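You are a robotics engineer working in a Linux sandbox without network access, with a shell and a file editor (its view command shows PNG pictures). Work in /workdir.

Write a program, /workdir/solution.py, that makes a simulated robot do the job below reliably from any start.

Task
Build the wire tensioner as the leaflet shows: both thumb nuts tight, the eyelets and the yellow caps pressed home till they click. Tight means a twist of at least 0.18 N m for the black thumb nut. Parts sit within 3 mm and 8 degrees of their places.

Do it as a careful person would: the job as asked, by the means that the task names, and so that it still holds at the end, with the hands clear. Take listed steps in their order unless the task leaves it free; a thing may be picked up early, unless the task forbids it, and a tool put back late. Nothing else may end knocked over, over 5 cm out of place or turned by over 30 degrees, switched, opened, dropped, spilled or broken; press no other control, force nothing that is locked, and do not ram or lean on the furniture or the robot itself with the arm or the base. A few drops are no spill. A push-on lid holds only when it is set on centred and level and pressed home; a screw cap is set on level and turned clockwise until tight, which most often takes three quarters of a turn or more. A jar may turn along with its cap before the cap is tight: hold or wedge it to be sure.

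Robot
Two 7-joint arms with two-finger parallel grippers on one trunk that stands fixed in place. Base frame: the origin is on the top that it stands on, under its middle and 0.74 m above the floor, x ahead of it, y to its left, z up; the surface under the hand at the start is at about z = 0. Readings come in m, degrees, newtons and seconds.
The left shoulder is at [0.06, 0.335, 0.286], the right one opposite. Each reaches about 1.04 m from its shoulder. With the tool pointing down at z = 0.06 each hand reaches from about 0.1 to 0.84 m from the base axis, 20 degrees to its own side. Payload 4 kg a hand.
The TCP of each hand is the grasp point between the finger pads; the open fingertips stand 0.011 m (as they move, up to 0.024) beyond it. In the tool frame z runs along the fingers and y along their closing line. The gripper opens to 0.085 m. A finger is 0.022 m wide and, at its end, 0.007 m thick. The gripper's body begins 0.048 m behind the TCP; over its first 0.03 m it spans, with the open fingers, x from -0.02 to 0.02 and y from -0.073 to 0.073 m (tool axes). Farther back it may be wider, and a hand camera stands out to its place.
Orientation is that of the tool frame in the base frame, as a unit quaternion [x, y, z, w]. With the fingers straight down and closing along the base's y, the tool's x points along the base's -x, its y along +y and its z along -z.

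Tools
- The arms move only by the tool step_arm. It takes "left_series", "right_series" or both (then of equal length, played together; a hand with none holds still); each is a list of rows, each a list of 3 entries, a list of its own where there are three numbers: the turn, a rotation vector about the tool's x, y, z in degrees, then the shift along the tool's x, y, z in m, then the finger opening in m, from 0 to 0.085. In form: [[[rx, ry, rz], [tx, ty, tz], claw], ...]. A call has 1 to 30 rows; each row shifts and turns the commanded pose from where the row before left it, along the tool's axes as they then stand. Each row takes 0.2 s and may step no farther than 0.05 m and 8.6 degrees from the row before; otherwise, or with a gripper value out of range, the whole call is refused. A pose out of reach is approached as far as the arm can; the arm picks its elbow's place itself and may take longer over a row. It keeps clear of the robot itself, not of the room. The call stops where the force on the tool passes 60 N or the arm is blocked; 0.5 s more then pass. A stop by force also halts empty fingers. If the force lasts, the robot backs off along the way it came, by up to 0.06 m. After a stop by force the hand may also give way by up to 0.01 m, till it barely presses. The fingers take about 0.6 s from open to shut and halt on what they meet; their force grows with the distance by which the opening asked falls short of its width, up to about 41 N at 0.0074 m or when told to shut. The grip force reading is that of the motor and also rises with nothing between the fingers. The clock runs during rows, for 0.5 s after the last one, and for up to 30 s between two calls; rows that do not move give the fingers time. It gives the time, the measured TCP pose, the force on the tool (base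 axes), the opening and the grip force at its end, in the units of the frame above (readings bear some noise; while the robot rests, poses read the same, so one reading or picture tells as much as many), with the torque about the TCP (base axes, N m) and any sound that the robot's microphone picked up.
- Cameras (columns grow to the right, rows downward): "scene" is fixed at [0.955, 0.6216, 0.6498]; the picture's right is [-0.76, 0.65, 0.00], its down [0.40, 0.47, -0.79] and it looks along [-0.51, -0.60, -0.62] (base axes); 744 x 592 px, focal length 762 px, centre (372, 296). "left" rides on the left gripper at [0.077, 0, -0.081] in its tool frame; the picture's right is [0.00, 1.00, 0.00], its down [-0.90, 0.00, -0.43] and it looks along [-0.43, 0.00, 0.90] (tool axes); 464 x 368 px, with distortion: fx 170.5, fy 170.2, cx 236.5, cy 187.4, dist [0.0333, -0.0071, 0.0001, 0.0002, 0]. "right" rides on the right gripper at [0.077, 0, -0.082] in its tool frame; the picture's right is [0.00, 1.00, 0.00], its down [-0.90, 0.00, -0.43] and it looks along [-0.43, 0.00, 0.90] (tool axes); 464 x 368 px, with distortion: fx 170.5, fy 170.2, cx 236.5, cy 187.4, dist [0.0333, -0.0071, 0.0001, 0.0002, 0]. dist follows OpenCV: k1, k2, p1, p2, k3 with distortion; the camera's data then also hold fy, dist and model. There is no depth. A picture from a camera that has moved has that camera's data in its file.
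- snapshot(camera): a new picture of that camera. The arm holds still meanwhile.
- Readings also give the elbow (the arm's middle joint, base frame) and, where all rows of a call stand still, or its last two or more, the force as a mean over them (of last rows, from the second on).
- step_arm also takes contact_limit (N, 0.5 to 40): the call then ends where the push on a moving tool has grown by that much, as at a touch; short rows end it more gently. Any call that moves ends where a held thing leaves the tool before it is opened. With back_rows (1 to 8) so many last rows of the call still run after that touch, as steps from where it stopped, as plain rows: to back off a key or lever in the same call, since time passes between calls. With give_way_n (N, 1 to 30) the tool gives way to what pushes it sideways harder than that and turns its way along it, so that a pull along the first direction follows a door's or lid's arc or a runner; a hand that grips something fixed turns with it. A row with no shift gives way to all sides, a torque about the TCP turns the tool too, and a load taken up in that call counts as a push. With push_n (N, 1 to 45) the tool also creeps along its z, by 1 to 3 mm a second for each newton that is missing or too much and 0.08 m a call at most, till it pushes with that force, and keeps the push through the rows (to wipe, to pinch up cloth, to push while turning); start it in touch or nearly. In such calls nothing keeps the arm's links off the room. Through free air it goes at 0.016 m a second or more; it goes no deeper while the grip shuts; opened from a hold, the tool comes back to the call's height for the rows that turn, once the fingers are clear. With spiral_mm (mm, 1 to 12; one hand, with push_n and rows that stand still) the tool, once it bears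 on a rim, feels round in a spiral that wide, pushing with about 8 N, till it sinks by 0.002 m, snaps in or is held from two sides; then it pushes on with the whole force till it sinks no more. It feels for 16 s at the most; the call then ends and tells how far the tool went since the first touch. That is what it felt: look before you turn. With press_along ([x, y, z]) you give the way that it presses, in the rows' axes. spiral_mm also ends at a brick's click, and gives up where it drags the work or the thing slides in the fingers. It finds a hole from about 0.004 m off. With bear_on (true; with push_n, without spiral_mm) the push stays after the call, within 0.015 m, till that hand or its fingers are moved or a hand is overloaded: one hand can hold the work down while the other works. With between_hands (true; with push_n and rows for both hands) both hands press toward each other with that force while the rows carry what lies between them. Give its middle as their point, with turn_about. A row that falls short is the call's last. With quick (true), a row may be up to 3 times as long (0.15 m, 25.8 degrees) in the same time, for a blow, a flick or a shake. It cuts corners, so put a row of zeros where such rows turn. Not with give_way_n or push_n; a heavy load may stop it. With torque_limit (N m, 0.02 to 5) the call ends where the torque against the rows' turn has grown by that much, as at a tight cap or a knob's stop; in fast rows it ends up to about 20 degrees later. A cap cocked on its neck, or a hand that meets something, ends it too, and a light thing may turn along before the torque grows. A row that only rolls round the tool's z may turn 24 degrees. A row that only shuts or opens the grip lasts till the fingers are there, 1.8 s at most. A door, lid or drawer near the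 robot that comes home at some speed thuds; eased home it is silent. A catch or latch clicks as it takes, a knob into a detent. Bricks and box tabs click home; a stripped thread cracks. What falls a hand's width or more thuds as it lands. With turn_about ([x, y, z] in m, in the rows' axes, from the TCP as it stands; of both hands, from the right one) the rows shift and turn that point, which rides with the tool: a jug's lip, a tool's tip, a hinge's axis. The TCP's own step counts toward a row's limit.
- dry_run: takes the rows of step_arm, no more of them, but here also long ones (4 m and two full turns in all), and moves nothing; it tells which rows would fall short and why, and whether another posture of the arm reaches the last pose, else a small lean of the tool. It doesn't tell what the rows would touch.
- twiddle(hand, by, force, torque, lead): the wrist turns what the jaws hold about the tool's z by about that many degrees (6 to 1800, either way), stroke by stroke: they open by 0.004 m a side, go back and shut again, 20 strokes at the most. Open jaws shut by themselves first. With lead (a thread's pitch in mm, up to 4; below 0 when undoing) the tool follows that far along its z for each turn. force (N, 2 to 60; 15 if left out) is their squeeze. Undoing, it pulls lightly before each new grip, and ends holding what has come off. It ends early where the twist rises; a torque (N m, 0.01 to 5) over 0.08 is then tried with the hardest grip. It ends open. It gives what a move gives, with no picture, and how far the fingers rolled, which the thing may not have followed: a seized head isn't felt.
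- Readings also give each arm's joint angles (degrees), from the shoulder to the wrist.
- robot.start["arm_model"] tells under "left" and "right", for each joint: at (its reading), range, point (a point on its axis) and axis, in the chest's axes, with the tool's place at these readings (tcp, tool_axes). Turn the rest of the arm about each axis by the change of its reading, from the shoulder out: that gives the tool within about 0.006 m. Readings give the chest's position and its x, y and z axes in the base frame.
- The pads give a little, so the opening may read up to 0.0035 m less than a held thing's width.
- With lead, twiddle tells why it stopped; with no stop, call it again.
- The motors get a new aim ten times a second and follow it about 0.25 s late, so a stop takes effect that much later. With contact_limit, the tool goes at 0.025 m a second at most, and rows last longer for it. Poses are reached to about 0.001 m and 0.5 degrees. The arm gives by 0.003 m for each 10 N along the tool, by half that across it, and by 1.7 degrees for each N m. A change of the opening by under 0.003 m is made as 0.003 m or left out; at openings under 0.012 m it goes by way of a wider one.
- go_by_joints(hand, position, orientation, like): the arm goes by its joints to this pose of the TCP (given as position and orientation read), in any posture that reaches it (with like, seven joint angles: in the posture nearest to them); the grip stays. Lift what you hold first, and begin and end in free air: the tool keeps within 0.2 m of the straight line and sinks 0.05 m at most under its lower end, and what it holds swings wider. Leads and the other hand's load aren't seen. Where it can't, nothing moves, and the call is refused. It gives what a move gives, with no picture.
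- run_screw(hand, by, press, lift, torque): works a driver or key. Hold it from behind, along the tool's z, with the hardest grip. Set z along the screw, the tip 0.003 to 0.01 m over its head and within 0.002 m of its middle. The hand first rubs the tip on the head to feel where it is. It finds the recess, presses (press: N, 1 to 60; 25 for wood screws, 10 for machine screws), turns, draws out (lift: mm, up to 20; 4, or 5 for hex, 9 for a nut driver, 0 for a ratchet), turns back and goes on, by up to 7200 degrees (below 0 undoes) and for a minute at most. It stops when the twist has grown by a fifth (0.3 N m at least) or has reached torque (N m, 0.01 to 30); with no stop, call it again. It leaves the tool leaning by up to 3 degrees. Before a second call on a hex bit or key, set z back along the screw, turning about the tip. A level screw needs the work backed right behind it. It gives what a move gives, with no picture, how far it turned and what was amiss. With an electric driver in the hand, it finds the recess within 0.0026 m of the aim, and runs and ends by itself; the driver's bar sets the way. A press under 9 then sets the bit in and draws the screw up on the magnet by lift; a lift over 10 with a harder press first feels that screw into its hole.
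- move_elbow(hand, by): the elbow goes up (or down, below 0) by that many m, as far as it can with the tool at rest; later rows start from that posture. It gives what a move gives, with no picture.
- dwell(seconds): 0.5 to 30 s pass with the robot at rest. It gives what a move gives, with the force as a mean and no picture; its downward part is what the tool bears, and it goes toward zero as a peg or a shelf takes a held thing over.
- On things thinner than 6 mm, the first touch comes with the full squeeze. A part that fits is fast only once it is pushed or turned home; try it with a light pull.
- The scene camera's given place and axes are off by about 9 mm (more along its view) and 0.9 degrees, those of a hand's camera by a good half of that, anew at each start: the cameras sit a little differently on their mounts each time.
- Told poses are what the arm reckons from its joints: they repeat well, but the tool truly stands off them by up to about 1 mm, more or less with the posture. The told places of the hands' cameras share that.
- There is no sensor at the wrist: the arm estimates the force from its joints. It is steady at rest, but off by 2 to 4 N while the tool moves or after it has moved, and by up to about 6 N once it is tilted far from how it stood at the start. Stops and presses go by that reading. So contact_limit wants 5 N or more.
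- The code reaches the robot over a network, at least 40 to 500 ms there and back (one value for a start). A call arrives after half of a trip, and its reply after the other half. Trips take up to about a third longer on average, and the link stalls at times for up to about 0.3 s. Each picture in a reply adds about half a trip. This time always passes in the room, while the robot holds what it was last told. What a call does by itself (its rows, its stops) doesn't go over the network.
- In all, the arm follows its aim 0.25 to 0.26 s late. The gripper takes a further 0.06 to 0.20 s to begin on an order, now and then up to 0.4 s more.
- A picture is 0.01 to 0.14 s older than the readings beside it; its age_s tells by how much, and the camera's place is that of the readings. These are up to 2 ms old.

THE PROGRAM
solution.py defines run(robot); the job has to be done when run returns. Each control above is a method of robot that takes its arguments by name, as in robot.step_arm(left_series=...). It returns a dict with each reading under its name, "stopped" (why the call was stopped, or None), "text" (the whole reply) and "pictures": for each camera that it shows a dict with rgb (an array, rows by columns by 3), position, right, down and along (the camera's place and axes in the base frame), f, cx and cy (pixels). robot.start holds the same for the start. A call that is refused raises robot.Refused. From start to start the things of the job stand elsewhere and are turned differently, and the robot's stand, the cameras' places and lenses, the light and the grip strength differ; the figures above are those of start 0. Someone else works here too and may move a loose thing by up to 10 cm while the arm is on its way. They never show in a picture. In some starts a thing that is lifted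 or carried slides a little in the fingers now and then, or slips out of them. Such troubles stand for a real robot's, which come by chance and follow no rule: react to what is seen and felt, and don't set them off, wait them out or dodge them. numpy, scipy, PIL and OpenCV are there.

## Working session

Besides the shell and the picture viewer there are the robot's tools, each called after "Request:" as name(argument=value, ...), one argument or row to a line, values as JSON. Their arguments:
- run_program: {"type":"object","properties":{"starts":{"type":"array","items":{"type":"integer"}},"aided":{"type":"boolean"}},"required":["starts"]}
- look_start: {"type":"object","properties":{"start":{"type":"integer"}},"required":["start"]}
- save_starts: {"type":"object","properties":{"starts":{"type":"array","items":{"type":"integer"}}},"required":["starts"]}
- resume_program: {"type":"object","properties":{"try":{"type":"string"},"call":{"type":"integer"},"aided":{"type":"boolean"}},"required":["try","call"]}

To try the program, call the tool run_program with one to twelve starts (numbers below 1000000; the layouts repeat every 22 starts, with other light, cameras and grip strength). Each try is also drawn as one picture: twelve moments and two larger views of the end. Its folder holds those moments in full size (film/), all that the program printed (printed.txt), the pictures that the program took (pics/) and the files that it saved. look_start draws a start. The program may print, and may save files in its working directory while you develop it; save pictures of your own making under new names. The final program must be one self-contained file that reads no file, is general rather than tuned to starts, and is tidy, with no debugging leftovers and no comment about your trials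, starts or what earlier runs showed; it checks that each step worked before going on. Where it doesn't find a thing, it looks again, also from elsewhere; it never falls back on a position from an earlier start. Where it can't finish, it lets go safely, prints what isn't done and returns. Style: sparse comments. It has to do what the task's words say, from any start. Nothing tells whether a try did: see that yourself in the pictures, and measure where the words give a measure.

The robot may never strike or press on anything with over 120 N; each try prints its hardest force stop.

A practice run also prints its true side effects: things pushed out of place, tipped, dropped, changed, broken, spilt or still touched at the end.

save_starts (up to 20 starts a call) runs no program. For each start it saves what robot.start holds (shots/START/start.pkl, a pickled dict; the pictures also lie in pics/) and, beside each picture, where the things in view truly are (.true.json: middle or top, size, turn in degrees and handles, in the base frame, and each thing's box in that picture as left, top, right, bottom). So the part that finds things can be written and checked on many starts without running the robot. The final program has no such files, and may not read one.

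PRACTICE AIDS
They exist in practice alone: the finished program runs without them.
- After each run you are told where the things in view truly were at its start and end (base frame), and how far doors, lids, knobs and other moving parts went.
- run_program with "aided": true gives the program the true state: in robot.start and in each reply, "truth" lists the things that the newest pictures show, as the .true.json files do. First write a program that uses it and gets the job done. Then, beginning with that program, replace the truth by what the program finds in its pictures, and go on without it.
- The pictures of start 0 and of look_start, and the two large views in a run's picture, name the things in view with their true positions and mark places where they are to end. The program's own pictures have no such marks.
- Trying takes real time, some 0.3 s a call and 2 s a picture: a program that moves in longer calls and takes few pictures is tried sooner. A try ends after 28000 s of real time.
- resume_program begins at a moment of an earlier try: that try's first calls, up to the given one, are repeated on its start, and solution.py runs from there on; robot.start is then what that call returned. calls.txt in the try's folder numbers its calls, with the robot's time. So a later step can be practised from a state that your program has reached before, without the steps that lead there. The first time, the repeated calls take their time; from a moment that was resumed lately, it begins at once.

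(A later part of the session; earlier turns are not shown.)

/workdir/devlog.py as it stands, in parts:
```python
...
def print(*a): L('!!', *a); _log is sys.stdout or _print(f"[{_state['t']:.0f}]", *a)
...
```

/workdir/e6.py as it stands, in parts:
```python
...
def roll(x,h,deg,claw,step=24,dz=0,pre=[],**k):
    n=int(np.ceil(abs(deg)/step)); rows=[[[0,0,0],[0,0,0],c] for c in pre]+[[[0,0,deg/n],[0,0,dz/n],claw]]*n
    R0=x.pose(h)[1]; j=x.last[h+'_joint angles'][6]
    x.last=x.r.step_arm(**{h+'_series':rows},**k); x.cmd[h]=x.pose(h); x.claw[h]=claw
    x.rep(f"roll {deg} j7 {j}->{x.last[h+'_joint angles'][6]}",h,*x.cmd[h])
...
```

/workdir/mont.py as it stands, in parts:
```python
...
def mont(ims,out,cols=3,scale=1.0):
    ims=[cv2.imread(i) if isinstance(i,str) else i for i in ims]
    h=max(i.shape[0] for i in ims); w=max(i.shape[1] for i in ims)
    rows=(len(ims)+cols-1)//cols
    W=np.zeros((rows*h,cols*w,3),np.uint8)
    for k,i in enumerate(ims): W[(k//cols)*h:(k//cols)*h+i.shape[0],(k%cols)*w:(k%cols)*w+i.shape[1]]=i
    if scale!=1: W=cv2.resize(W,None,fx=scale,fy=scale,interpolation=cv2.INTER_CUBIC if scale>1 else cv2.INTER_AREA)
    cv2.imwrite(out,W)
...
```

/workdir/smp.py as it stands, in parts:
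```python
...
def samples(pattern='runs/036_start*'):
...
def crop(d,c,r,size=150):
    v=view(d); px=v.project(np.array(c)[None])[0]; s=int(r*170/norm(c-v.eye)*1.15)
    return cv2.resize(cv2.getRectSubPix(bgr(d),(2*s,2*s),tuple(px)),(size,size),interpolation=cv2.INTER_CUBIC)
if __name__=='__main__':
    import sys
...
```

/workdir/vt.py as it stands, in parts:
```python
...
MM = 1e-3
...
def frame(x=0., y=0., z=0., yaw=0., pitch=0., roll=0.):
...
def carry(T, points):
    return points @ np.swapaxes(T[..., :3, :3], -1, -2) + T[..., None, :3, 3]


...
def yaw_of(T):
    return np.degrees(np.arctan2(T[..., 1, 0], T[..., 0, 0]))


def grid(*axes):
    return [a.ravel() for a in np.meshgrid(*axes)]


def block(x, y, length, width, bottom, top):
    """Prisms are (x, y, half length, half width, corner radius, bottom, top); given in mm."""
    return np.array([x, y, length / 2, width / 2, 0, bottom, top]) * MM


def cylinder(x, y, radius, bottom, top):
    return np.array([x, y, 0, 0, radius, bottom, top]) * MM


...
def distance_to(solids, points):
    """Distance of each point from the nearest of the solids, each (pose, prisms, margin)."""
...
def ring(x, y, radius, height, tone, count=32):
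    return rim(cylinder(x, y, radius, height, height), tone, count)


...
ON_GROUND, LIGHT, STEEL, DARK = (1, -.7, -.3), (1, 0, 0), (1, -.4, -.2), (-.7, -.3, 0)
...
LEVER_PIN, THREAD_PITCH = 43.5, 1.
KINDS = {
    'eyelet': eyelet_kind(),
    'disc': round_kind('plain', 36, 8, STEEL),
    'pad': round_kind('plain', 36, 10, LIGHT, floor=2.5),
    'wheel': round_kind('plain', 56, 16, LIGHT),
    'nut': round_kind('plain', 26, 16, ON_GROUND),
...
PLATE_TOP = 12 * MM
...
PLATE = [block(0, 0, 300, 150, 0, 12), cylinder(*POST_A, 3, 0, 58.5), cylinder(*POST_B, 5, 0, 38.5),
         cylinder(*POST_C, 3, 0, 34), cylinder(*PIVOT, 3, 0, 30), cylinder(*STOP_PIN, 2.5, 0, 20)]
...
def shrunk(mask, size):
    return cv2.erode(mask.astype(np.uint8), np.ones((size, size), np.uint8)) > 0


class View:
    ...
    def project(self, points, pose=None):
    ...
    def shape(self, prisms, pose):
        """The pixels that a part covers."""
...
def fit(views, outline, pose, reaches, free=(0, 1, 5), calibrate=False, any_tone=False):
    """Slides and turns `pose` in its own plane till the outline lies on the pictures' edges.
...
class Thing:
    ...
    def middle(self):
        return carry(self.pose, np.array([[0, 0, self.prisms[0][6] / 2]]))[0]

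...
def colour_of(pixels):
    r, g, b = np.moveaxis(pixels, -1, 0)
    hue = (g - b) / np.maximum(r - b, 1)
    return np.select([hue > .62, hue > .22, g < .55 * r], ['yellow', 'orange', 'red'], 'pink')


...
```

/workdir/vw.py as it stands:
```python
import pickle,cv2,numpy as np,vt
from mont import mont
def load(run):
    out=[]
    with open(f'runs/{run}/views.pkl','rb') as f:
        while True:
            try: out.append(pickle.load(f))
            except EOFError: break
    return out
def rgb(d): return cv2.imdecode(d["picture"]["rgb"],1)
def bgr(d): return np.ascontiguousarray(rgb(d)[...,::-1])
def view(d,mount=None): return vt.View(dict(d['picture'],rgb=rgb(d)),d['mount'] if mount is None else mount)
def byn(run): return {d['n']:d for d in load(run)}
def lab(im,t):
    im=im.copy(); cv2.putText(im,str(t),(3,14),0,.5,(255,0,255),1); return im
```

View /workdir/m.png

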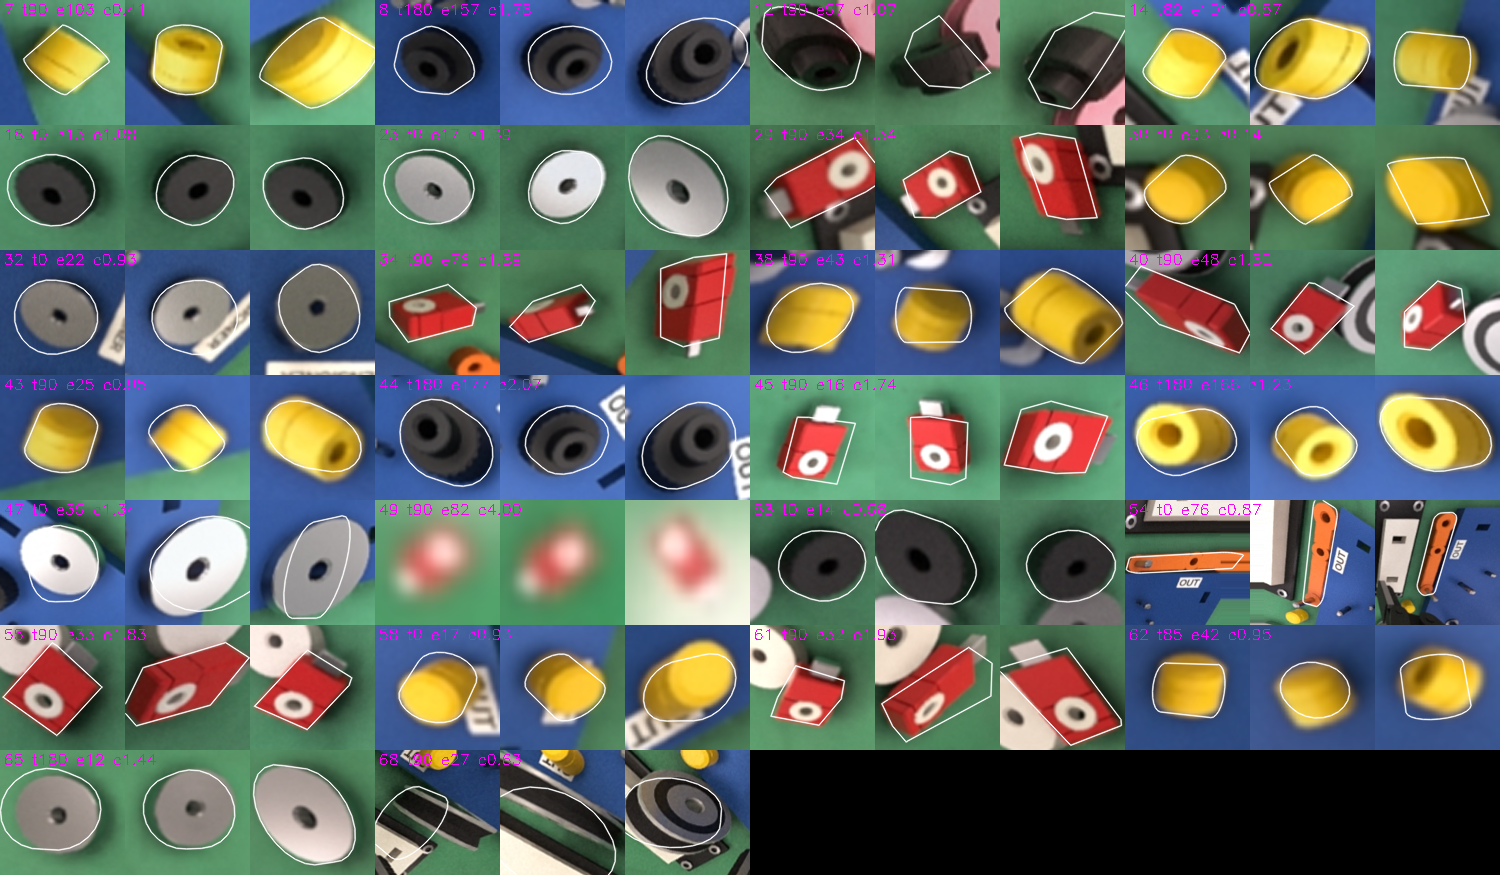

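```bash
cd /workdir; cat > eyz.py <<'E'
from smp import *
S=samples(); ims=[]
for i in (34,40,29,55,9,23,47,12,64,8):
    s=S[i]; t=s['truth']; c=np.array(t['centre']); print(i,{k:t[k] for k in t if k not in('box',)})
    ims+=[crop(d,c,max(t['size'])*.55+.002,240) for d in s['views']]
mont(ims,'m.png',6)
E
python eyz.py
```

```text
34 {'name': 'red wire eyelet', 'centre': [0.189, -0.112, 0.011], 'size': [0.013, 0.022, 0.04], 'yaw': 44.0, 'tilt': 90, 'foot_top_z': [0.0, 0.022]}
40 {'name': 'red wire eyelet', 'centre': [0.348, 0.107, 0.013], 'size': [0.013, 0.022, 0.04], 'yaw': 65.0, 'tilt': 90, 'foot_top_z': [0.0, 0.025]}
29 {'name': 'red wire eyelet', 'centre': [0.403, -0.02, 0.009], 'size': [0.013, 0.022, 0.04], 'yaw': -90.0, 'tilt': 90, 'foot_top_z': [0.0, 0.018]}
55 {'name': 'red wire eyelet', 'centre': [0.193, 0.369, 0.011], 'size': [0.013, 0.022, 0.04], 'yaw': -13.0, 'tilt': 90, 'foot_top_z': [0.0, 0.023]}
9 {'name': 'red wire eyelet', 'centre': [0.64, -0.207, 0.007], 'size': [0.013, 0.022, 0.04], 'yaw': -95.0, 'tilt': 90, 'foot_top_z': [0.0, 0.013]}
23 {'name': 'steel pressure disc', 'centre': [0.197, 0.212, 0.004], 'size': [0.036, 0.036, 0.008], 'yaw': 108.0, 'tilt': 0, 'foot_top_z': [0.0, 0.008]}
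47 {'name': 'steel pressure disc', 'centre': [0.557, 0.132, 0.016], 'size': [0.036, 0.036, 0.008], 'yaw': -10.0, 'tilt': 0, 'foot_top_z': [0.012, 0.02]}
12 {'name': 'black thumb nut', 'centre': [0.815, 0.064, 0.013], 'size': [0.026, 0.026, 0.016], 'yaw': -63.0, 'tilt': 90, 'foot_top_z': [-0.005, 0.031]}
64 {'name': 'black thumb nut', 'centre': [0.132, -0.043, 0.011], 'size': [0.026, 0.026, 0.016], 'yaw': -150.0, 'tilt': 46, 'foot_top_z': [-0.007, 0.029]}
8 {'name': 'black thumb nut', 'centre': [0.518, -0.047, 0.02], 'size': [0.026, 0.026, 0.016], 'yaw': -41.0, 'tilt': 180, 'foot_top_z': [0.012, 0.028]}
```

View /workdir/m.png

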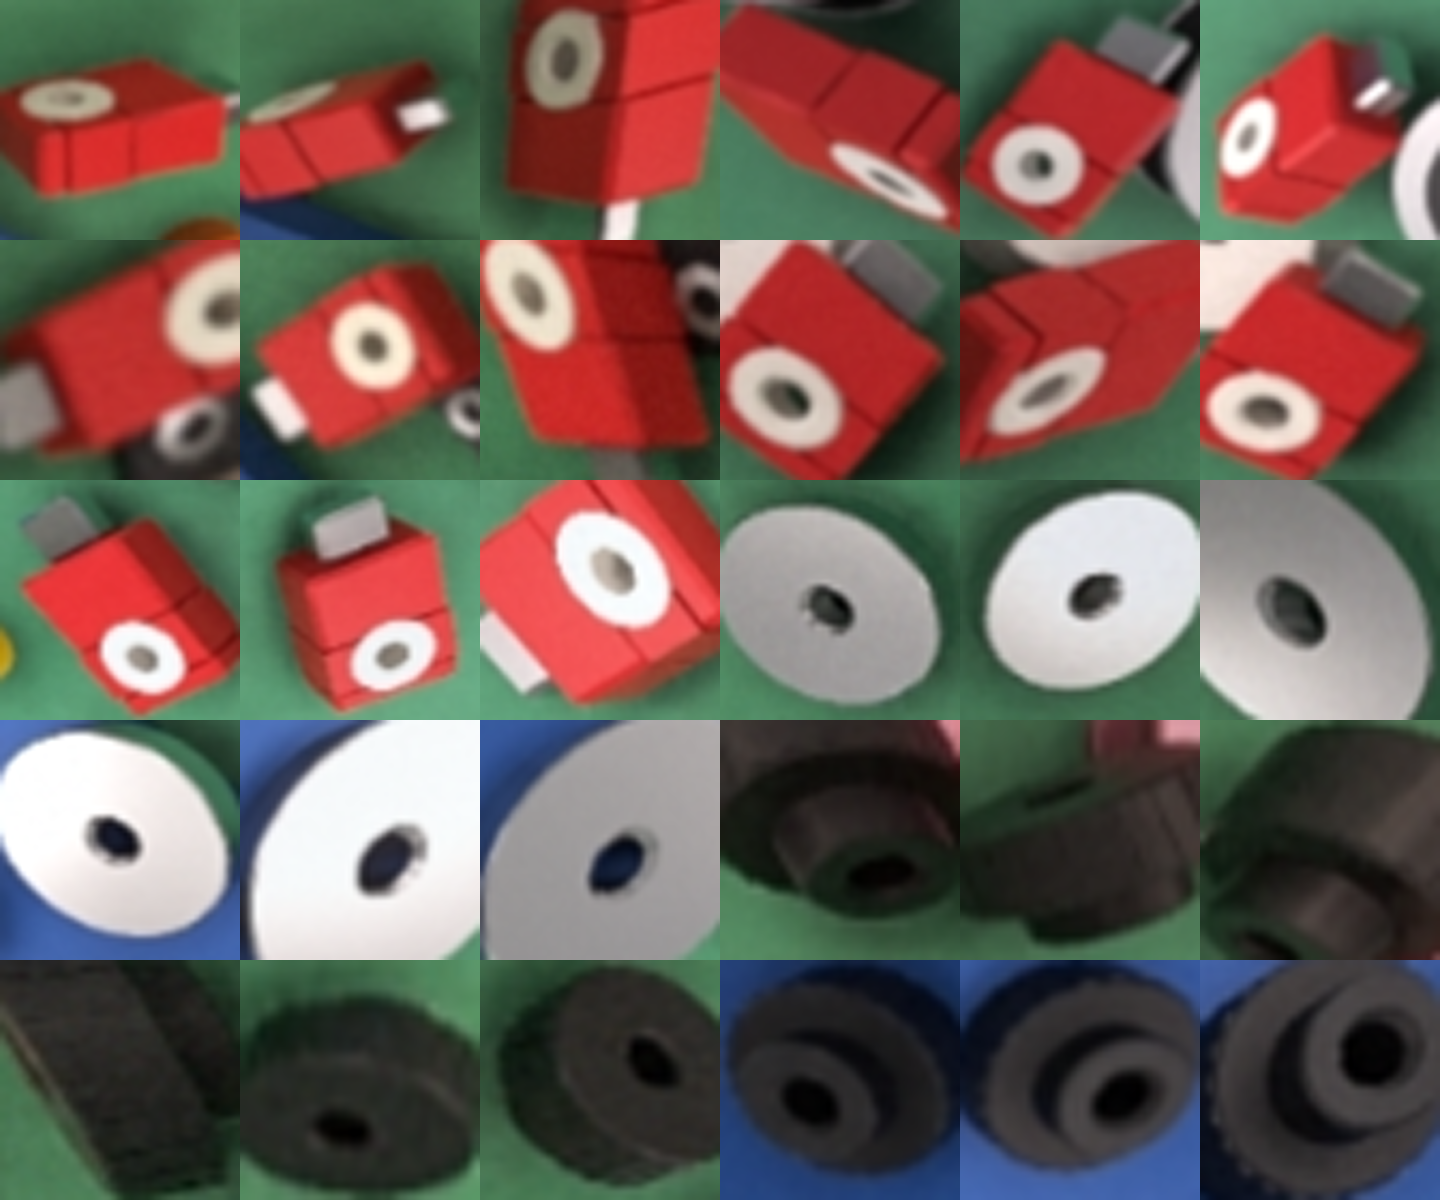

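```bash
cd /workdir; cat > lie.py <<'E'
from vt import *
from scipy.linalg import block_diag
DIRECTIONS = ring(0, 0, 1, 0, LIGHT, 48)[:, 3:5]
def corners(prisms):
    points=[]
    for x, y, a, b, r, bottom, top in prisms:
        flat = r * DIRECTIONS[::2] if r else np.c_[tuple(grid([-a, a], [-b, b]))]
        points += [np.c_[flat + (x, y), np.full(len(flat), z)] for z in (bottom, top)]
    return np.vstack(points)
BODY={k:KINDS[k].prisms for k in KINDS}
BODY['nut']=[cylinder(0,0,13,7,16),cylinder(0,0,7,0,7)]
BODY['cap']=[cylinder(0,0,8,0,14)]
BODY['disc']=[cylinder(0,0,18,7,8)]
BODY['lever']=BODY['lever'][:3]
BODY['eyelet']=BODY['eyelet'][:1]
def bore(x, top): return [(x,0,0,-1),(x,0,top,1)]
MARKS={k:bore(0,KINDS[k].height/MM) for k in KINDS}
MARKS['cap']=MARKS['cap'][:1]
MARKS['eyelet']=bore(-14.5,13)+bore(-5.5,13)+[(18,0,6.5,0)]
MARKS['lever']=bore(-41.5,10)+bore(-11.5,8)+[(LEVER_PIN,0,z,0) for z in (20,28)]
P=dict(W=.25,ST=.15,SH=1.,PR=1.,BI=3.,IN=.8,OUT=2.)
def blurred(image, sigma): return cv2.GaussianBlur(np.float32(image), (0, 0), sigma)
def cues(view, kind, name):
    if kind.colour == 'plain':
        table = np.median(view.image[view.green][:, 1]) if view.green.any() else 140.
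        white = view.image.max(2) / min(255, 1.7 * table)
        body = (white < .42) & (view.plain | (white < .3)) if name == 'nut' else view.plain & (white > .28 * (name != 'wheel'))
    else:
        body = view.warm & (colour_of(view.image) == kind.colour)
    body = binary_fill_holes(body)
    inside, outside = shrunk(body, 3), shrunk(~body, 5)
    front, back = (blurred(view.image * m[..., None], 2) / (blurred(m, 2)[..., None] + 1e-6) for m in (inside, outside))
    body = (shrunk(body, 5) | ~outside & (norm(view.image - front, axis=2) < norm(view.image - back, axis=2))).astype(np.uint8)
    body = binary_fill_holes(body).astype(np.uint8)
    field = cv2.distanceTransform(1 - body, cv2.DIST_L2, 5) - cv2.distanceTransform(body, cv2.DIST_L2, 5) + body - .5
    red = view.image[..., 0]
    dark = red < .72 * cv2.morphologyEx(red, cv2.MORPH_CLOSE, np.ones((15, 15), np.uint8))
    marks = dark | view.plain & (kind.colour != 'plain')
    return blurred(field, .7), blurred(2. * marks - 1, 1)

def sample(image, pixels):
    return cv2.remap(image, pixels.astype(np.float32), None, cv2.INTER_LINEAR, borderMode=cv2.BORDER_REPLICATE)

def lie_of(views, name, middle, ground_at):
    kind, random = KINDS[name], np.random.default_rng(0)
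    hull = corners(BODY[name]); whole=corners(BODY[name] if name=='nut' else kind.prisms); centre = (whole.min(0) + whole.max(0)) / 2
    marks = np.array(MARKS[name], float); spots = marks[:, :3] * MM - centre
    maps = [cues(view, kind, name) for view in views]
    slopes = np.array([(view.project(middle + MM * np.eye(3)) - view.project(middle[None])).T for view in views])
    moves = np.c_[np.vstack(slopes), np.eye(2 * len(views)) * P['SH']]
    terms = block_diag(*[DIRECTIONS] * len(views)) @ moves
    prior = np.diag([.1] * 3 + [10.] * 2 * len(views))
    poses = frame(*(middle + random.normal(0, 3 * MM, (3000, 3))).T)
    poses[:, :3, :3] = Rotation.random(len(poses), random).as_matrix()
    for spread in (12, 8, 5, 3, 2, 1, 0):
        contours = []
        for view in views:
            pixels = view.project(carry(poses, hull - centre))
            outer = np.take_along_axis(pixels, (DIRECTIONS[::2] @ pixels.transpose(0, 2, 1)).argmax(2)[..., None], 1).repeat(2, 1)
            contours.append((outer + np.roll(outer, -1, 1)) / 2)
        state, scale = np.zeros((len(poses), len(prior))), 1 + spread / 5
        for _ in range(4):
            shifts = (state @ moves.T).reshape(len(poses), -1, 1, 2).swapaxes(0, 1)
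            errors = np.hstack([sample(field, contour + shift) for (field, _), contour, shift in zip(maps, contours, shifts)])
            weights = 1 / (1 + (errors / scale / np.where(errors > 0, P['OUT'], P['IN'])) ** 2)
            pull = terms.T * weights[:, None]
            state -= np.linalg.solve(pull @ terms + prior, pull @ errors[..., None] + prior @ state[..., None])[..., 0]
        misfit = (errors ** 2 * weights).mean(1) / scale ** 2 + (state[:, 3:] ** 2).sum(1) * 10 / errors.shape[1]/ scale ** 2
        found = 0
        for view, (_, marked), shift in zip(views, maps, shifts):
            facing = ((view.eye - middle) / norm(view.eye - middle) * poses[:, :3, 2]).sum(1)[:, None] * marks[:, 3]
            found = found + (np.where(marks[:, 3], np.clip(3 * facing - .9, 0, 1), .5) * sample(marked, view.project(carry(poses, spots)) + shift)).sum(1)
        poses[:, :3, 3] += state[:, :3] * MM
        sunk = ground_at - carry(poses, whole - centre)[..., 2].min(1)
        up = poses[:, 2, :3]
        up = np.c_[np.hypot(up[:, 0], up[:, 1]), up[:, 2]] if kind.is_round else up
        leaning = np.minimum(np.degrees(np.arccos(abs(up).max(1).clip(0, 1))) / 15, 1)
        costs = misfit - P['W'] * found / len(views) / (len(marks) / 2) ** .5 + .1 * np.maximum(sunk / MM - 2, 0) + P['ST'] * leaning / scale
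        order = np.argsort(costs)[:40]
        best = poses[order[0]]
        poses = poses[order].repeat(12, 0) @ frame(0, 0, 0, *random.normal(0, spread, (3, 480)) * (np.arange(480) % 12 > 0))
    return best @ frame(*-centre), misfit[order[0]], found[order[0]]
if __name__=='__main__':
    import sys,time
    from smp import *
    for a in sys.argv[1:]:
        if '=' in a: P[a.split('=')[0]]=float(a.split('=')[1])
    kinds=[a for a in sys.argv[1:] if a in KINDS]
    rng=np.random.default_rng(1); ims=[]; out=[]; nb=0
    for i,s in enumerate(samples()):
        k=s['kind']
        if k not in kinds and kinds or i==49: continue
        t=s['truth']; c=np.array(t['centre']); V=[view(d) for d in s['views']]
        g=PLATE_TOP*(distance_to([(s['plate'],PLATE[:1],0)],c*(1,1,0)+(0,0,.006))<0); 
        m=c+np.r_[rng.normal(0,.002,2),0]; m[2]=KINDS[k].height/2+g; t0=time.time()
        inner=distance_to([(s['plate'],[block(0,0,300,150,-100,100)],0)],c)<-KINDS[k].length/2*MM
        Q,cost,f=lie_of(V,k,m,PLATE_TOP*inner); h=corners(KINDS[k].prisms); mid=carry(Q,((h.min(0)+h.max(0))/2)[None])[0]
        tilt=np.degrees(np.arccos(Q[2,2])); tt=t['tilt']
        if k=='eyelet':
            top=t['foot_top_z'][1]-t['foot_top_z'][0]; tt=round(top*1e3); hh=corners([block(0,0,40,22,0,13)]); tilt=np.ptp(carry(Q,hh)[:,2])*1e3
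        elif k not in('cap','nut','lever'): tilt=min(tilt,180-tilt); tt=min(tt,180-tt)
        bad=abs(tilt-tt)>(3 if k=='eyelet' else 10) or norm(mid-c)>.0035; nb+=bad
        out.append(f"{'BAD ' if bad else ''}{i} {k} {tt}/{tilt:.0f} d{norm(mid-c)*1e3:.1f} c{cost:.2f}")
        row=[]
        for d,v in zip(s['views'],V):
            px=v.project(c[None])[0]; S=int((max(t['size'])*.6+.008)*170/norm(c-v.eye)*1.3); z=125/(2*S)
            im=cv2.resize(cv2.getRectSubPix(bgr(d),(2*S,2*S),tuple(px)),(125,125),interpolation=cv2.INTER_CUBIC)
            if 'mask' in sys.argv:
                F=cv2.resize(cv2.getRectSubPix(cues(v,KINDS[k],k)[0],(2*S,2*S),tuple(px)),(125,125),interpolation=cv2.INTER_CUBIC); im[abs(F)<.2]=(255,0,255)
            q=((v.project(carry(Q,corners(BODY[k])))-px)*z+62)*16
            cv2.polylines(im,[cv2.convexHull(q.astype(np.int32))],True,(255,255,255),1,cv2.LINE_AA,4); row.append(im)
        if bad or 'all' in sys.argv: ims.append(lab(np.hstack(row+[row[0]*0]*(3-len(row))),f"{i} t{tt} e{tilt:.0f} c{cost:.2f}"))
    print('; '.join(sorted([o for o in out if 'BAD' in o or 'q' not in sys.argv],key=lambda o:o.replace('BAD ','').split()[1]))); print(nb,'bad',round(time.time()-t0,1))
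    mont(ims,'m.png',4)
E
python lie.py mask
```

```text
0 cap 90/94 d0.8 c1.04; 5 cap 180/179 d0.4 c0.33; 7 cap 90/90 d0.8 c0.93; 10 cap 90/95 d0.7 c1.15; 14 cap 82/90 d0.5 c0.92; 17 cap 90/98 d2.2 c0.98; 26 cap 90/81 d0.7 c0.81; 30 cap 0/3 d1.6 c0.33; 33 cap 85/90 d0.4 c0.63; 38 cap 90/83 d1.9 c1.11; 41 cap 180/179 d0.9 c0.48; 43 cap 90/83 d0.6 c0.73; 46 cap 180/179 d1.1 c1.01; 48 cap 0/4 d1.8 c0.96; 52 cap 0/3 d2.2 c0.53; 56 cap 0/4 d1.7 c0.54; 58 cap 0/2 d0.8 c0.74; 62 cap 85/90 d0.5 c0.89; 66 cap 158/155 d0.9 c0.64; 13 disc 0/1 d2.2 c1.01; 23 disc 0/2 d1.0 c0.73; 32 disc 0/0 d0.3 c0.24; 47 disc 0/9 d2.8 c0.83; 65 disc 0/2 d0.7 c0.95; 4 eyelet 13/15 d1.4 c1.42; 9 eyelet 13/13 d1.1 c1.58; 15 eyelet 13/14 d1.5 c1.60; 20 eyelet 13/14 d1.8 c1.60; BAD 24 eyelet 13/17 d2.3 c1.30; BAD 29 eyelet 18/21 d0.5 c1.27; 34 eyelet 22/23 d0.4 c1.68; 40 eyelet 25/24 d0.2 c1.69; 45 eyelet 13/13 d0.8 c1.91; 55 eyelet 23/24 d1.2 c1.64; 61 eyelet 22/23 d1.6 c1.78; 3 lever 0/1 d1.3 c1.04; 19 lever 90/91 d1.7 c0.42; 28 lever 19/20 d1.3 c0.79; 54 lever 0/2 d1.3 c0.83; 60 lever 9/10 d0.5 c1.05; 2 nut 8/1 d1.4 c0.40; 8 nut 180/179 d0.7 c0.18; BAD 12 nut 90/90 d4.1 c0.66; 18 nut 0/0 d0.9 c0.32; 22 nut 0/0 d1.2 c0.39; 27 nut 180/180 d0.8 c0.20; BAD 39 nut 140/94 d3.0 c0.64; 44 nut 180/180 d2.3 c0.38; 53 nut 0/1 d0.9 c0.28; 59 nut 0/0 d1.2 c0.50; 64 nut 46/46 d2.4 c0.42; 25 pad 23/22 d1.7 c0.25; 35 pad 30/30 d1.5 c0.32; 67 pad 0/2 d1.3 c0.68; 6 pulley 0/0 d0.9 c0.18; 11 pulley 90/90 d2.5 c1.46; 21 pulley 0/1 d0.7 c0.61; 31 pulley 90/90 d0.6 c0.18; 37 pulley 0/0 d0.5 c0.10; 42 pulley 0/1 d1.2 c0.14; 51 pulley 0/5 d2.4 c0.95; 57 pulley 0/1 d1.8 c0.43; 63 pulley 90/87 d1.4 c1.05; 1 wheel 90/90 d0.7 c0.61; 16 wheel 15/16 d0.8 c0.50; 36 wheel 90/90 d0.8 c0.40; 50 wheel 0/0 d1.0 c0.50; BAD 68 wheel 90/3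 d20.6 c0.81
5 bad 0.4
```

View /workdir/m.png

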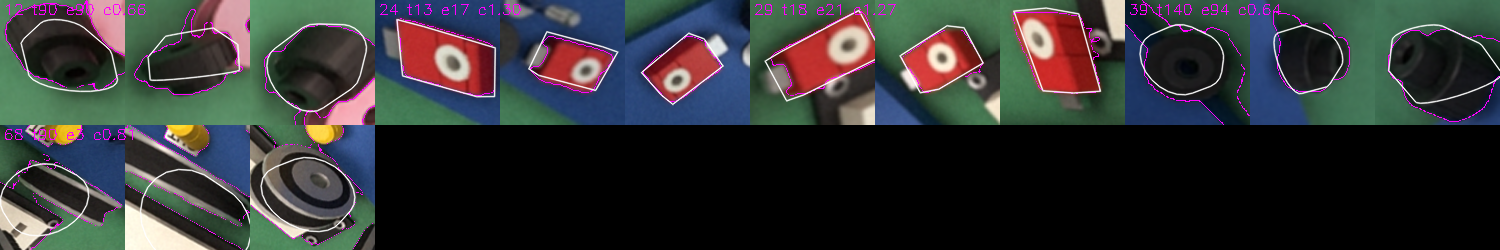

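```bash
cd /workdir; cat > lie_t.py <<'E'
import lie,sys
from lie import *
from smp import *
S=samples()
def ev(k):
    rng=np.random.default_rng(1); cs=[]
    for i,s in enumerate(S):
        if s['kind']!=k or i==49: continue
        t=s['truth']; c=np.array(t['centre']); V=[view(d) for d in s['views']]
        m=c+np.r_[rng.normal(0,.002,2),0]
        Q,cost,f=lie_of(V,k,m,0); cs.append(cost)
    return round(float(np.mean(cs)),2)
if sys.argv[1]=='e':
  for x,l,w,h in [(-4,32,22,12),(-4.5,31,22,12),(-5,30,22,12),(-4,30,22,12),(-4,30,21,11),(-4,30,22,10),(-4,30,20,12),(-4,29,21,11)]:
    BODY['eyelet']=[block(x,0,l,w,6.5-h/2,6.5+h/2)]; print(x,l,w,h,ev('eyelet'),flush=True)
else:
  for r,h in [(8,14),(7.7,13.5),(7.5,14),(8,13),(7.5,13)]:
    BODY['cap']=[cylinder(0,0,r,7-h/2,7+h/2)]; print(r,h,ev('cap'),flush=True)
E
python lie_t.py e > e.txt & python lie_t.py c; wait; cat e.txt; sed -i 's/(white < .3))/(white < P["NT"]))/; s/P=dict(/P=dict(NT=.22,/' lie.py; for t in .15 .2 .25; do python lie.py nut NT=$t; done
```

```text
8 14 0.78
7.7 13.5 0.39
7.5 14 0.42
8 13 0.45
7.5 13 0.24
-4 32 22 12 1.58
-4.5 31 22 12 1.19
-5 30 22 12 0.83
-4 30 22 12 0.82
-4 30 21 11 0.39
-4 30 22 10 0.5
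-4 30 20 12 0.35
-4 29 21 11 0.29
2 nut 8/1 d1.5 c0.30; 8 nut 180/180 d0.8 c0.17; 12 nut 90/87 d2.2 c1.13; 18 nut 0/0 d0.9 c0.28; 22 nut 0/0 d1.3 c0.33; 27 nut 180/180 d0.8 c0.18; 39 nut 140/133 d0.6 c0.75; 44 nut 180/180 d2.3 c0.41; 53 nut 0/1 d0.9 c0.24; 59 nut 0/0 d0.9 c0.48; 64 nut 46/46 d2.3 c0.40
0 bad 0.4
2 nut 8/1 d1.7 c0.32; 8 nut 180/180 d0.8 c0.17; 12 nut 90/89 d2.3 c1.15; 18 nut 0/0 d1.0 c0.28; 22 nut 0/0 d1.3 c0.35; 27 nut 180/180 d0.8 c0.19; BAD 39 nut 140/96 d2.5 c0.70; 44 nut 180/180 d2.3 c0.38; 53 nut 0/1 d0.9 c0.26; 59 nut 0/0 d1.2 c0.43; 64 nut 46/46 d2.3 c0.41
1 bad 0.4
2 nut 8/1 d1.8 c0.36; 8 nut 180/180 d0.7 c0.18; 12 nut 90/92 d3.4 c0.94; 18 nut 0/0 d0.9 c0.30; 22 nut 0/0 d1.3 c0.38; 27 nut 180/180 d0.8 c0.19; BAD 39 nut 140/95 d2.7 c0.72; 44 nut 180/179 d2.2 c0.37; 53 nut 0/1 d0.9 c0.27; 59 nut 0/0 d1.5 c0.47; 64 nut 46/44 d2.4 c0.40
1 bad 0.3Traceback (most recent call last):
  File "/workdir/lie.py", line 114, in <module>
    mont(ims,'m.png',4)
    ~~~~^^^^^^^^^^^^^^^
  File "/workdir/mont.py", line 4, in mont
    h=max(i.shape[0] for i in ims); w=max(i.shape[1] for i in ims)
ValueError: max() iterable argument is empty
```

```bash
cd /workdir; sed -i 's/ + body - .5$/ + body - .5 - P["B"]*(kind.colour!="plain")/; s/P=dict(NT=.22,/P=dict(B=.5,NT=0,/; s/^    mont(ims/    ims and mont(ims/' lie.py; (python lie.py q B=.5; python lie.py q B=.8 NT=.12) > e.txt & python lie.py q B=.5 ST=.3 NT=.15;  python lie.py B=.6 ST=.1 NT=.15 cap eyelet pulley lever; wait; cat e.txt
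```

```text
BAD 29 eyelet 18/21 d0.7 c0.87; BAD 39 nut 140/94 d2.5 c0.86; BAD 68 wheel 90/4 d20.4 c0.78
3 bad 0.3
0 cap 90/94 d0.8 c0.48; 5 cap 180/179 d0.5 c0.14; 7 cap 90/90 d0.8 c0.38; 10 cap 90/95 d0.8 c0.56; 14 cap 82/90 d0.7 c0.40; 17 cap 90/95 d2.0 c0.52; 26 cap 90/86 d0.7 c0.35; 30 cap 0/4 d1.4 c0.12; 33 cap 85/90 d0.4 c0.18; 38 cap 90/84 d2.0 c0.52; 41 cap 180/180 d0.9 c0.16; 43 cap 90/84 d0.6 c0.24; 46 cap 180/179 d1.0 c0.57; 48 cap 0/3 d1.8 c0.61; 52 cap 0/4 d2.1 c0.19; 56 cap 0/0 d1.7 c0.24; 58 cap 0/2 d0.9 c0.41; 62 cap 85/90 d0.5 c0.50; 66 cap 158/158 d0.9 c0.33; 4 eyelet 13/14 d1.2 c0.83; 9 eyelet 13/13 d1.1 c1.02; 15 eyelet 13/14 d1.5 c0.99; 20 eyelet 13/15 d1.7 c1.01; 24 eyelet 13/16 d2.0 c0.79; BAD 29 eyelet 18/21 d0.7 c0.77; 34 eyelet 22/23 d0.5 c1.11; 40 eyelet 25/25 d0.8 c1.17; BAD 45 eyelet 13/17 d1.5 c1.46; 55 eyelet 23/24 d1.6 c1.06; 61 eyelet 22/22 d1.4 c1.48; 3 lever 0/1 d1.4 c0.78; 19 lever 90/89 d1.6 c0.35; 28 lever 19/19 d1.5 c0.52; 54 lever 0/3 d1.4 c0.68; 60 lever 9/9 d0.8 c0.97; 6 pulley 0/0 d0.9 c0.26; 11 pulley 90/88 d2.3 c1.09; 21 pulley 0/0 d0.7 c0.54; 31 pulley 90/90 d0.6 c0.15; 37 pulley 0/0 d0.5 c0.22; 42 pulley 0/2 d1.2 c0.13; 51 pulley 0/5 d2.4 c0.74; 57 pulley 0/1 d1.8 c0.28; 63 pulley 90/90 d1.1 c0.89
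2 bad 0.3
BAD 24 eyelet 13/17 d2.1 c0.86; BAD 45 eyelet 13/17 d1.5 c1.56; BAD 68 wheel 90/3 d20.6 c0.81
3 bad 0.3
BAD 45 eyelet 13/18 d1.5 c1.34; BAD 39 nut 140/97 d2.3 c0.78; BAD 68 wheel 90/3 d20.6 c0.81
3 bad 0.3
```

```bash
cd /workdir; sed -i 's/return best @ frame(\*-centre), misfit\[order\[0\]\], found\[order\[0\]\]/return best @ frame(*-centre), (abs(errors[order[0]])<1).mean(), found[order[0]]/' lie.py; cat > lie_t.py <<'E'
import lie,sys
from lie import *
from smp import *
S=samples(); rng=np.random.default_rng(1); o=[]; f=[]
for i,s in enumerate(S):
    if i==49: continue
    k=s['kind']; t=s['truth']; c=np.array(t['centre']); V=[view(d) for d in s['views']]; kind=KINDS[k]
    m=c+np.r_[rng.normal(0,.003,2),0]
    Q,sup,_=lie_of(V,k,m,0)
    if Q[2,2]<0 and k not in('cap','nut','lever'): Q=Q@frame(z=kind.height+(k=='eyelet')*.0005,roll=180)
    tilt=np.degrees(np.arccos(Q[2,2])); txt=f"{k} {i} t{t['tilt'] if k!='eyelet' else t['foot_top_z']}/{tilt:.0f} s{sup:.2f}"
    if tilt<36:
        F,fs=fit(V,kind.outline,frame(*Q[:3,3],yaw_of(Q)),(3,2,1.5,1.5),(0,1,2) if kind.is_round else (0,1,2,5))
        txt+=f" flat{fs:.2f} z{F[2,3]*1e3:.1f}/{(c[2]-kind.height/2)*1e3:.0f}"
    o.append(txt)
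    if kind.colour=='plain':
        f.append(f"{k}{i}:"+' '.join(f"{n[0]}{lie_of(V,n,m,0)[1]:.2f}" for n in('nut','pad','disc','wheel') if n!=k))
print('; '.join(sorted(o))); print('; '.join(sorted(f)))
E
python lie_t.py
```

```text
cap 0 t90/94 s0.67; cap 10 t90/94 s0.68; cap 14 t82/90 s0.86; cap 17 t90/96 s0.80; cap 26 t90/89 s0.84; cap 30 t0/0 s0.92 flat0.86 z-2.0/0; cap 33 t85/89 s0.97; cap 38 t90/84 s0.69; cap 41 t180/180 s0.96; cap 43 t90/84 s0.93; cap 46 t180/180 s0.86; cap 48 t0/2 s0.78 flat0.47 z-2.3/0; cap 5 t180/179 s0.96; cap 52 t0/2 s0.97 flat0.72 z9.9/12; cap 56 t0/1 s0.99 flat0.71 z-2.8/0; cap 58 t0/2 s0.88 flat0.48 z10.7/12; cap 62 t85/90 s0.89; cap 66 t158/159 s0.92; cap 7 t90/90 s0.81; disc 13 t0/11 s0.47 flat0.33 z11.4/12; disc 23 t0/2 s0.77 flat0.42 z-0.4/0; disc 32 t0/1 s0.94 flat0.52 z11.4/12; disc 47 t0/9 s0.50 flat0.40 z11.6/12; disc 65 t180/2 s0.69 flat0.20 z-0.3/0; eyelet 15 t[0.0, 0.013]/2 s0.33 flat0.68 z-0.2/1; eyelet 20 t[0.0, 0.013]/4 s0.53 flat0.44 z-0.6/1; eyelet 24 t[0.012, 0.025]/5 s0.67 flat0.57 z11.4/13; eyelet 29 t[0.0, 0.018]/18 s0.53 flat0.32 z2.1/3; eyelet 34 t[0.0, 0.022]/86 s0.28; eyelet 4 t[0.012, 0.025]/1 s0.46 flat0.61 z11.6/13; eyelet 40 t[0.0, 0.025]/43 s0.50; eyelet 45 t[0.0, 0.013]/7 s0.40 flat0.39 z-0.5/1; eyelet 55 t[0.0, 0.023]/38 s0.26; eyelet 61 t[0.0, 0.022]/30 s0.33 flat0.22 z4.0/5; eyelet 9 t[0.0, 0.013]/1 s0.56 flat0.49 z-0.6/1; lever 19 t90/90 s0.88; lever 28 t19/21 s0.69 flat0.24 z9.3/18; lever 3 t0/1 s0.53 flat0.30 z-0.0/12; lever 54 t0/1 s0.65 flat0.35 z0.3/12; lever 60 t9/9 s0.53 flat0.25 z8.9/20; nut 12 t90/86 s0.44; nut 18 t0/1 s0.87 flat0.32 z-0.3/0; nut 2 t8/6 s0.81 flat0.30 z0.1/1; nut 22 t0/1 s0.72 flat0.27 z11.6/12; nut 27 t180/180 s0.90; nut 39 t140/132 s0.49; nut 44 t180/132 s0.53; nut 53 t0/0 s0.82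 flat0.32 z-0.7/0; nut 59 t0/9 s0.60 flat0.25 z11.5/12; nut 64 t46/46 s0.82; nut 8 t180/1 s0.49 flat0.55 z5.8/12; pad 25 t23/23 s0.94 flat0.30 z4.8/6; pad 35 t150/31 s0.96 flat0.20 z9.7/8; pad 67 t0/2 s0.82 flat0.51 z-0.3/0; pulley 11 t90/89 s0.48; pulley 21 t0/0 s0.87 flat0.55 z-0.6/0; pulley 31 t90/90 s0.94; pulley 37 t0/0 s0.87 flat0.95 z11.9/12; pulley 42 t180/1 s0.99 flat0.96 z-0.5/0; pulley 51 t0/4 s0.75 flat0.55 z0.7/0; pulley 57 t180/0 s0.94 flat0.52 z-0.1/0; pulley 6 t180/0 s0.74 flat0.67 z11.4/12; pulley 63 t90/90 s0.67; wheel 1 t90/90 s0.56; wheel 16 t15/17 s0.64 flat0.21 z19.1/19; wheel 36 t90/90 s0.78; wheel 50 t0/1 s0.72 flat0.96 z11.7/12; wheel 68 t90/89 s0.49
disc13:n0.22 p0.25 w0.30; disc23:n0.19 p0.26 w0.35; disc32:n0.12 p0.33 w0.26; disc47:n0.10 p0.26 w0.41; disc65:n0.10 p0.36 w0.28; nut12:p0.23 d0.33 w0.23; nut18:p0.23 d0.32 w0.31; nut22:p0.33 d0.43 w0.35; nut27:p0.00 d0.00 w0.24; nut2:p0.38 d0.72 w0.24; nut39:p0.00 d0.00 w0.31; nut44:p0.39 d0.48 w0.21; nut53:p0.46 d0.97 w0.26; nut59:p0.22 d0.31 w0.22; nut64:p0.22 d0.26 w0.24; nut8:p0.35 d0.54 w0.33; pad25:n0.29 d0.55 w0.31; pad35:n0.42 d0.62 w0.17; pad67:n0.30 d0.76 w0.32; wheel16:n0.34 p0.34 d0.43; wheel1:n0.29 p0.43 d0.46; wheel36:n0.20 p0.28 d0.42; wheel50:n0.22 p0.33 d0.28; wheel68:n0.42 p0.35 d0.56
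```

```bash
cd /workdir; cat > lie_t.py <<'E'
import lie,sys
from lie import *
from smp import *
S=samples()
def ev(kinds,n=4):
    rng=np.random.default_rng(1); o=[]
    for i,s in enumerate(S):
        k=s['kind']
        if i==49 or k not in kinds or k=='eyelet': continue
        t=s['truth']; c=np.array(t['centre']); V=[view(d) for d in s['views']]; r=[]
        for _ in range(n):
            Q,sup,_=lie_of(V,k,c+rng.normal(0,.0035,3),PLATE_TOP*(distance_to([(s['plate'],[block(0,0,300,150,-100,100)],0)],c)<-KINDS[k].length/2*MM))
            tilt=np.degrees(np.arccos(Q[2,2])); tt=t['tilt']
            if k not in('cap','nut','lever'): tilt=min(tilt,180-tilt); tt=min(tt,180-tt)
            if abs(tilt-tt)>12: r.append(round(tilt))
        if r: o.append(f"{k}{i} t{tt}:{r}")
    return '; '.join(o)
if __name__=='__main__':
  for a in sys.argv[2:]:
    Q=dict(P); P.update({x.split('=')[0]:float(x.split('=')[1]) for x in a.split(',')}); print(a,ev(sys.argv[1].split(',')),flush=True); P.update(Q)
E
python lie_t.py nut NT=0 NT=.15 NT=.2 NT=.25 > e.txt & python lie_t.py cap,pad,disc,wheel,pulley,lever NT=0; wait; cat e.txt
```

```text
NT=0 wheel68 t90:[66, 63, 63]
NT=0 
NT=.15 nut39 t140:[99, 98]
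NT=.2 nut39 t140:[94, 96, 94, 94]
NT=.25 nut39 t140:[95, 95, 96]
```

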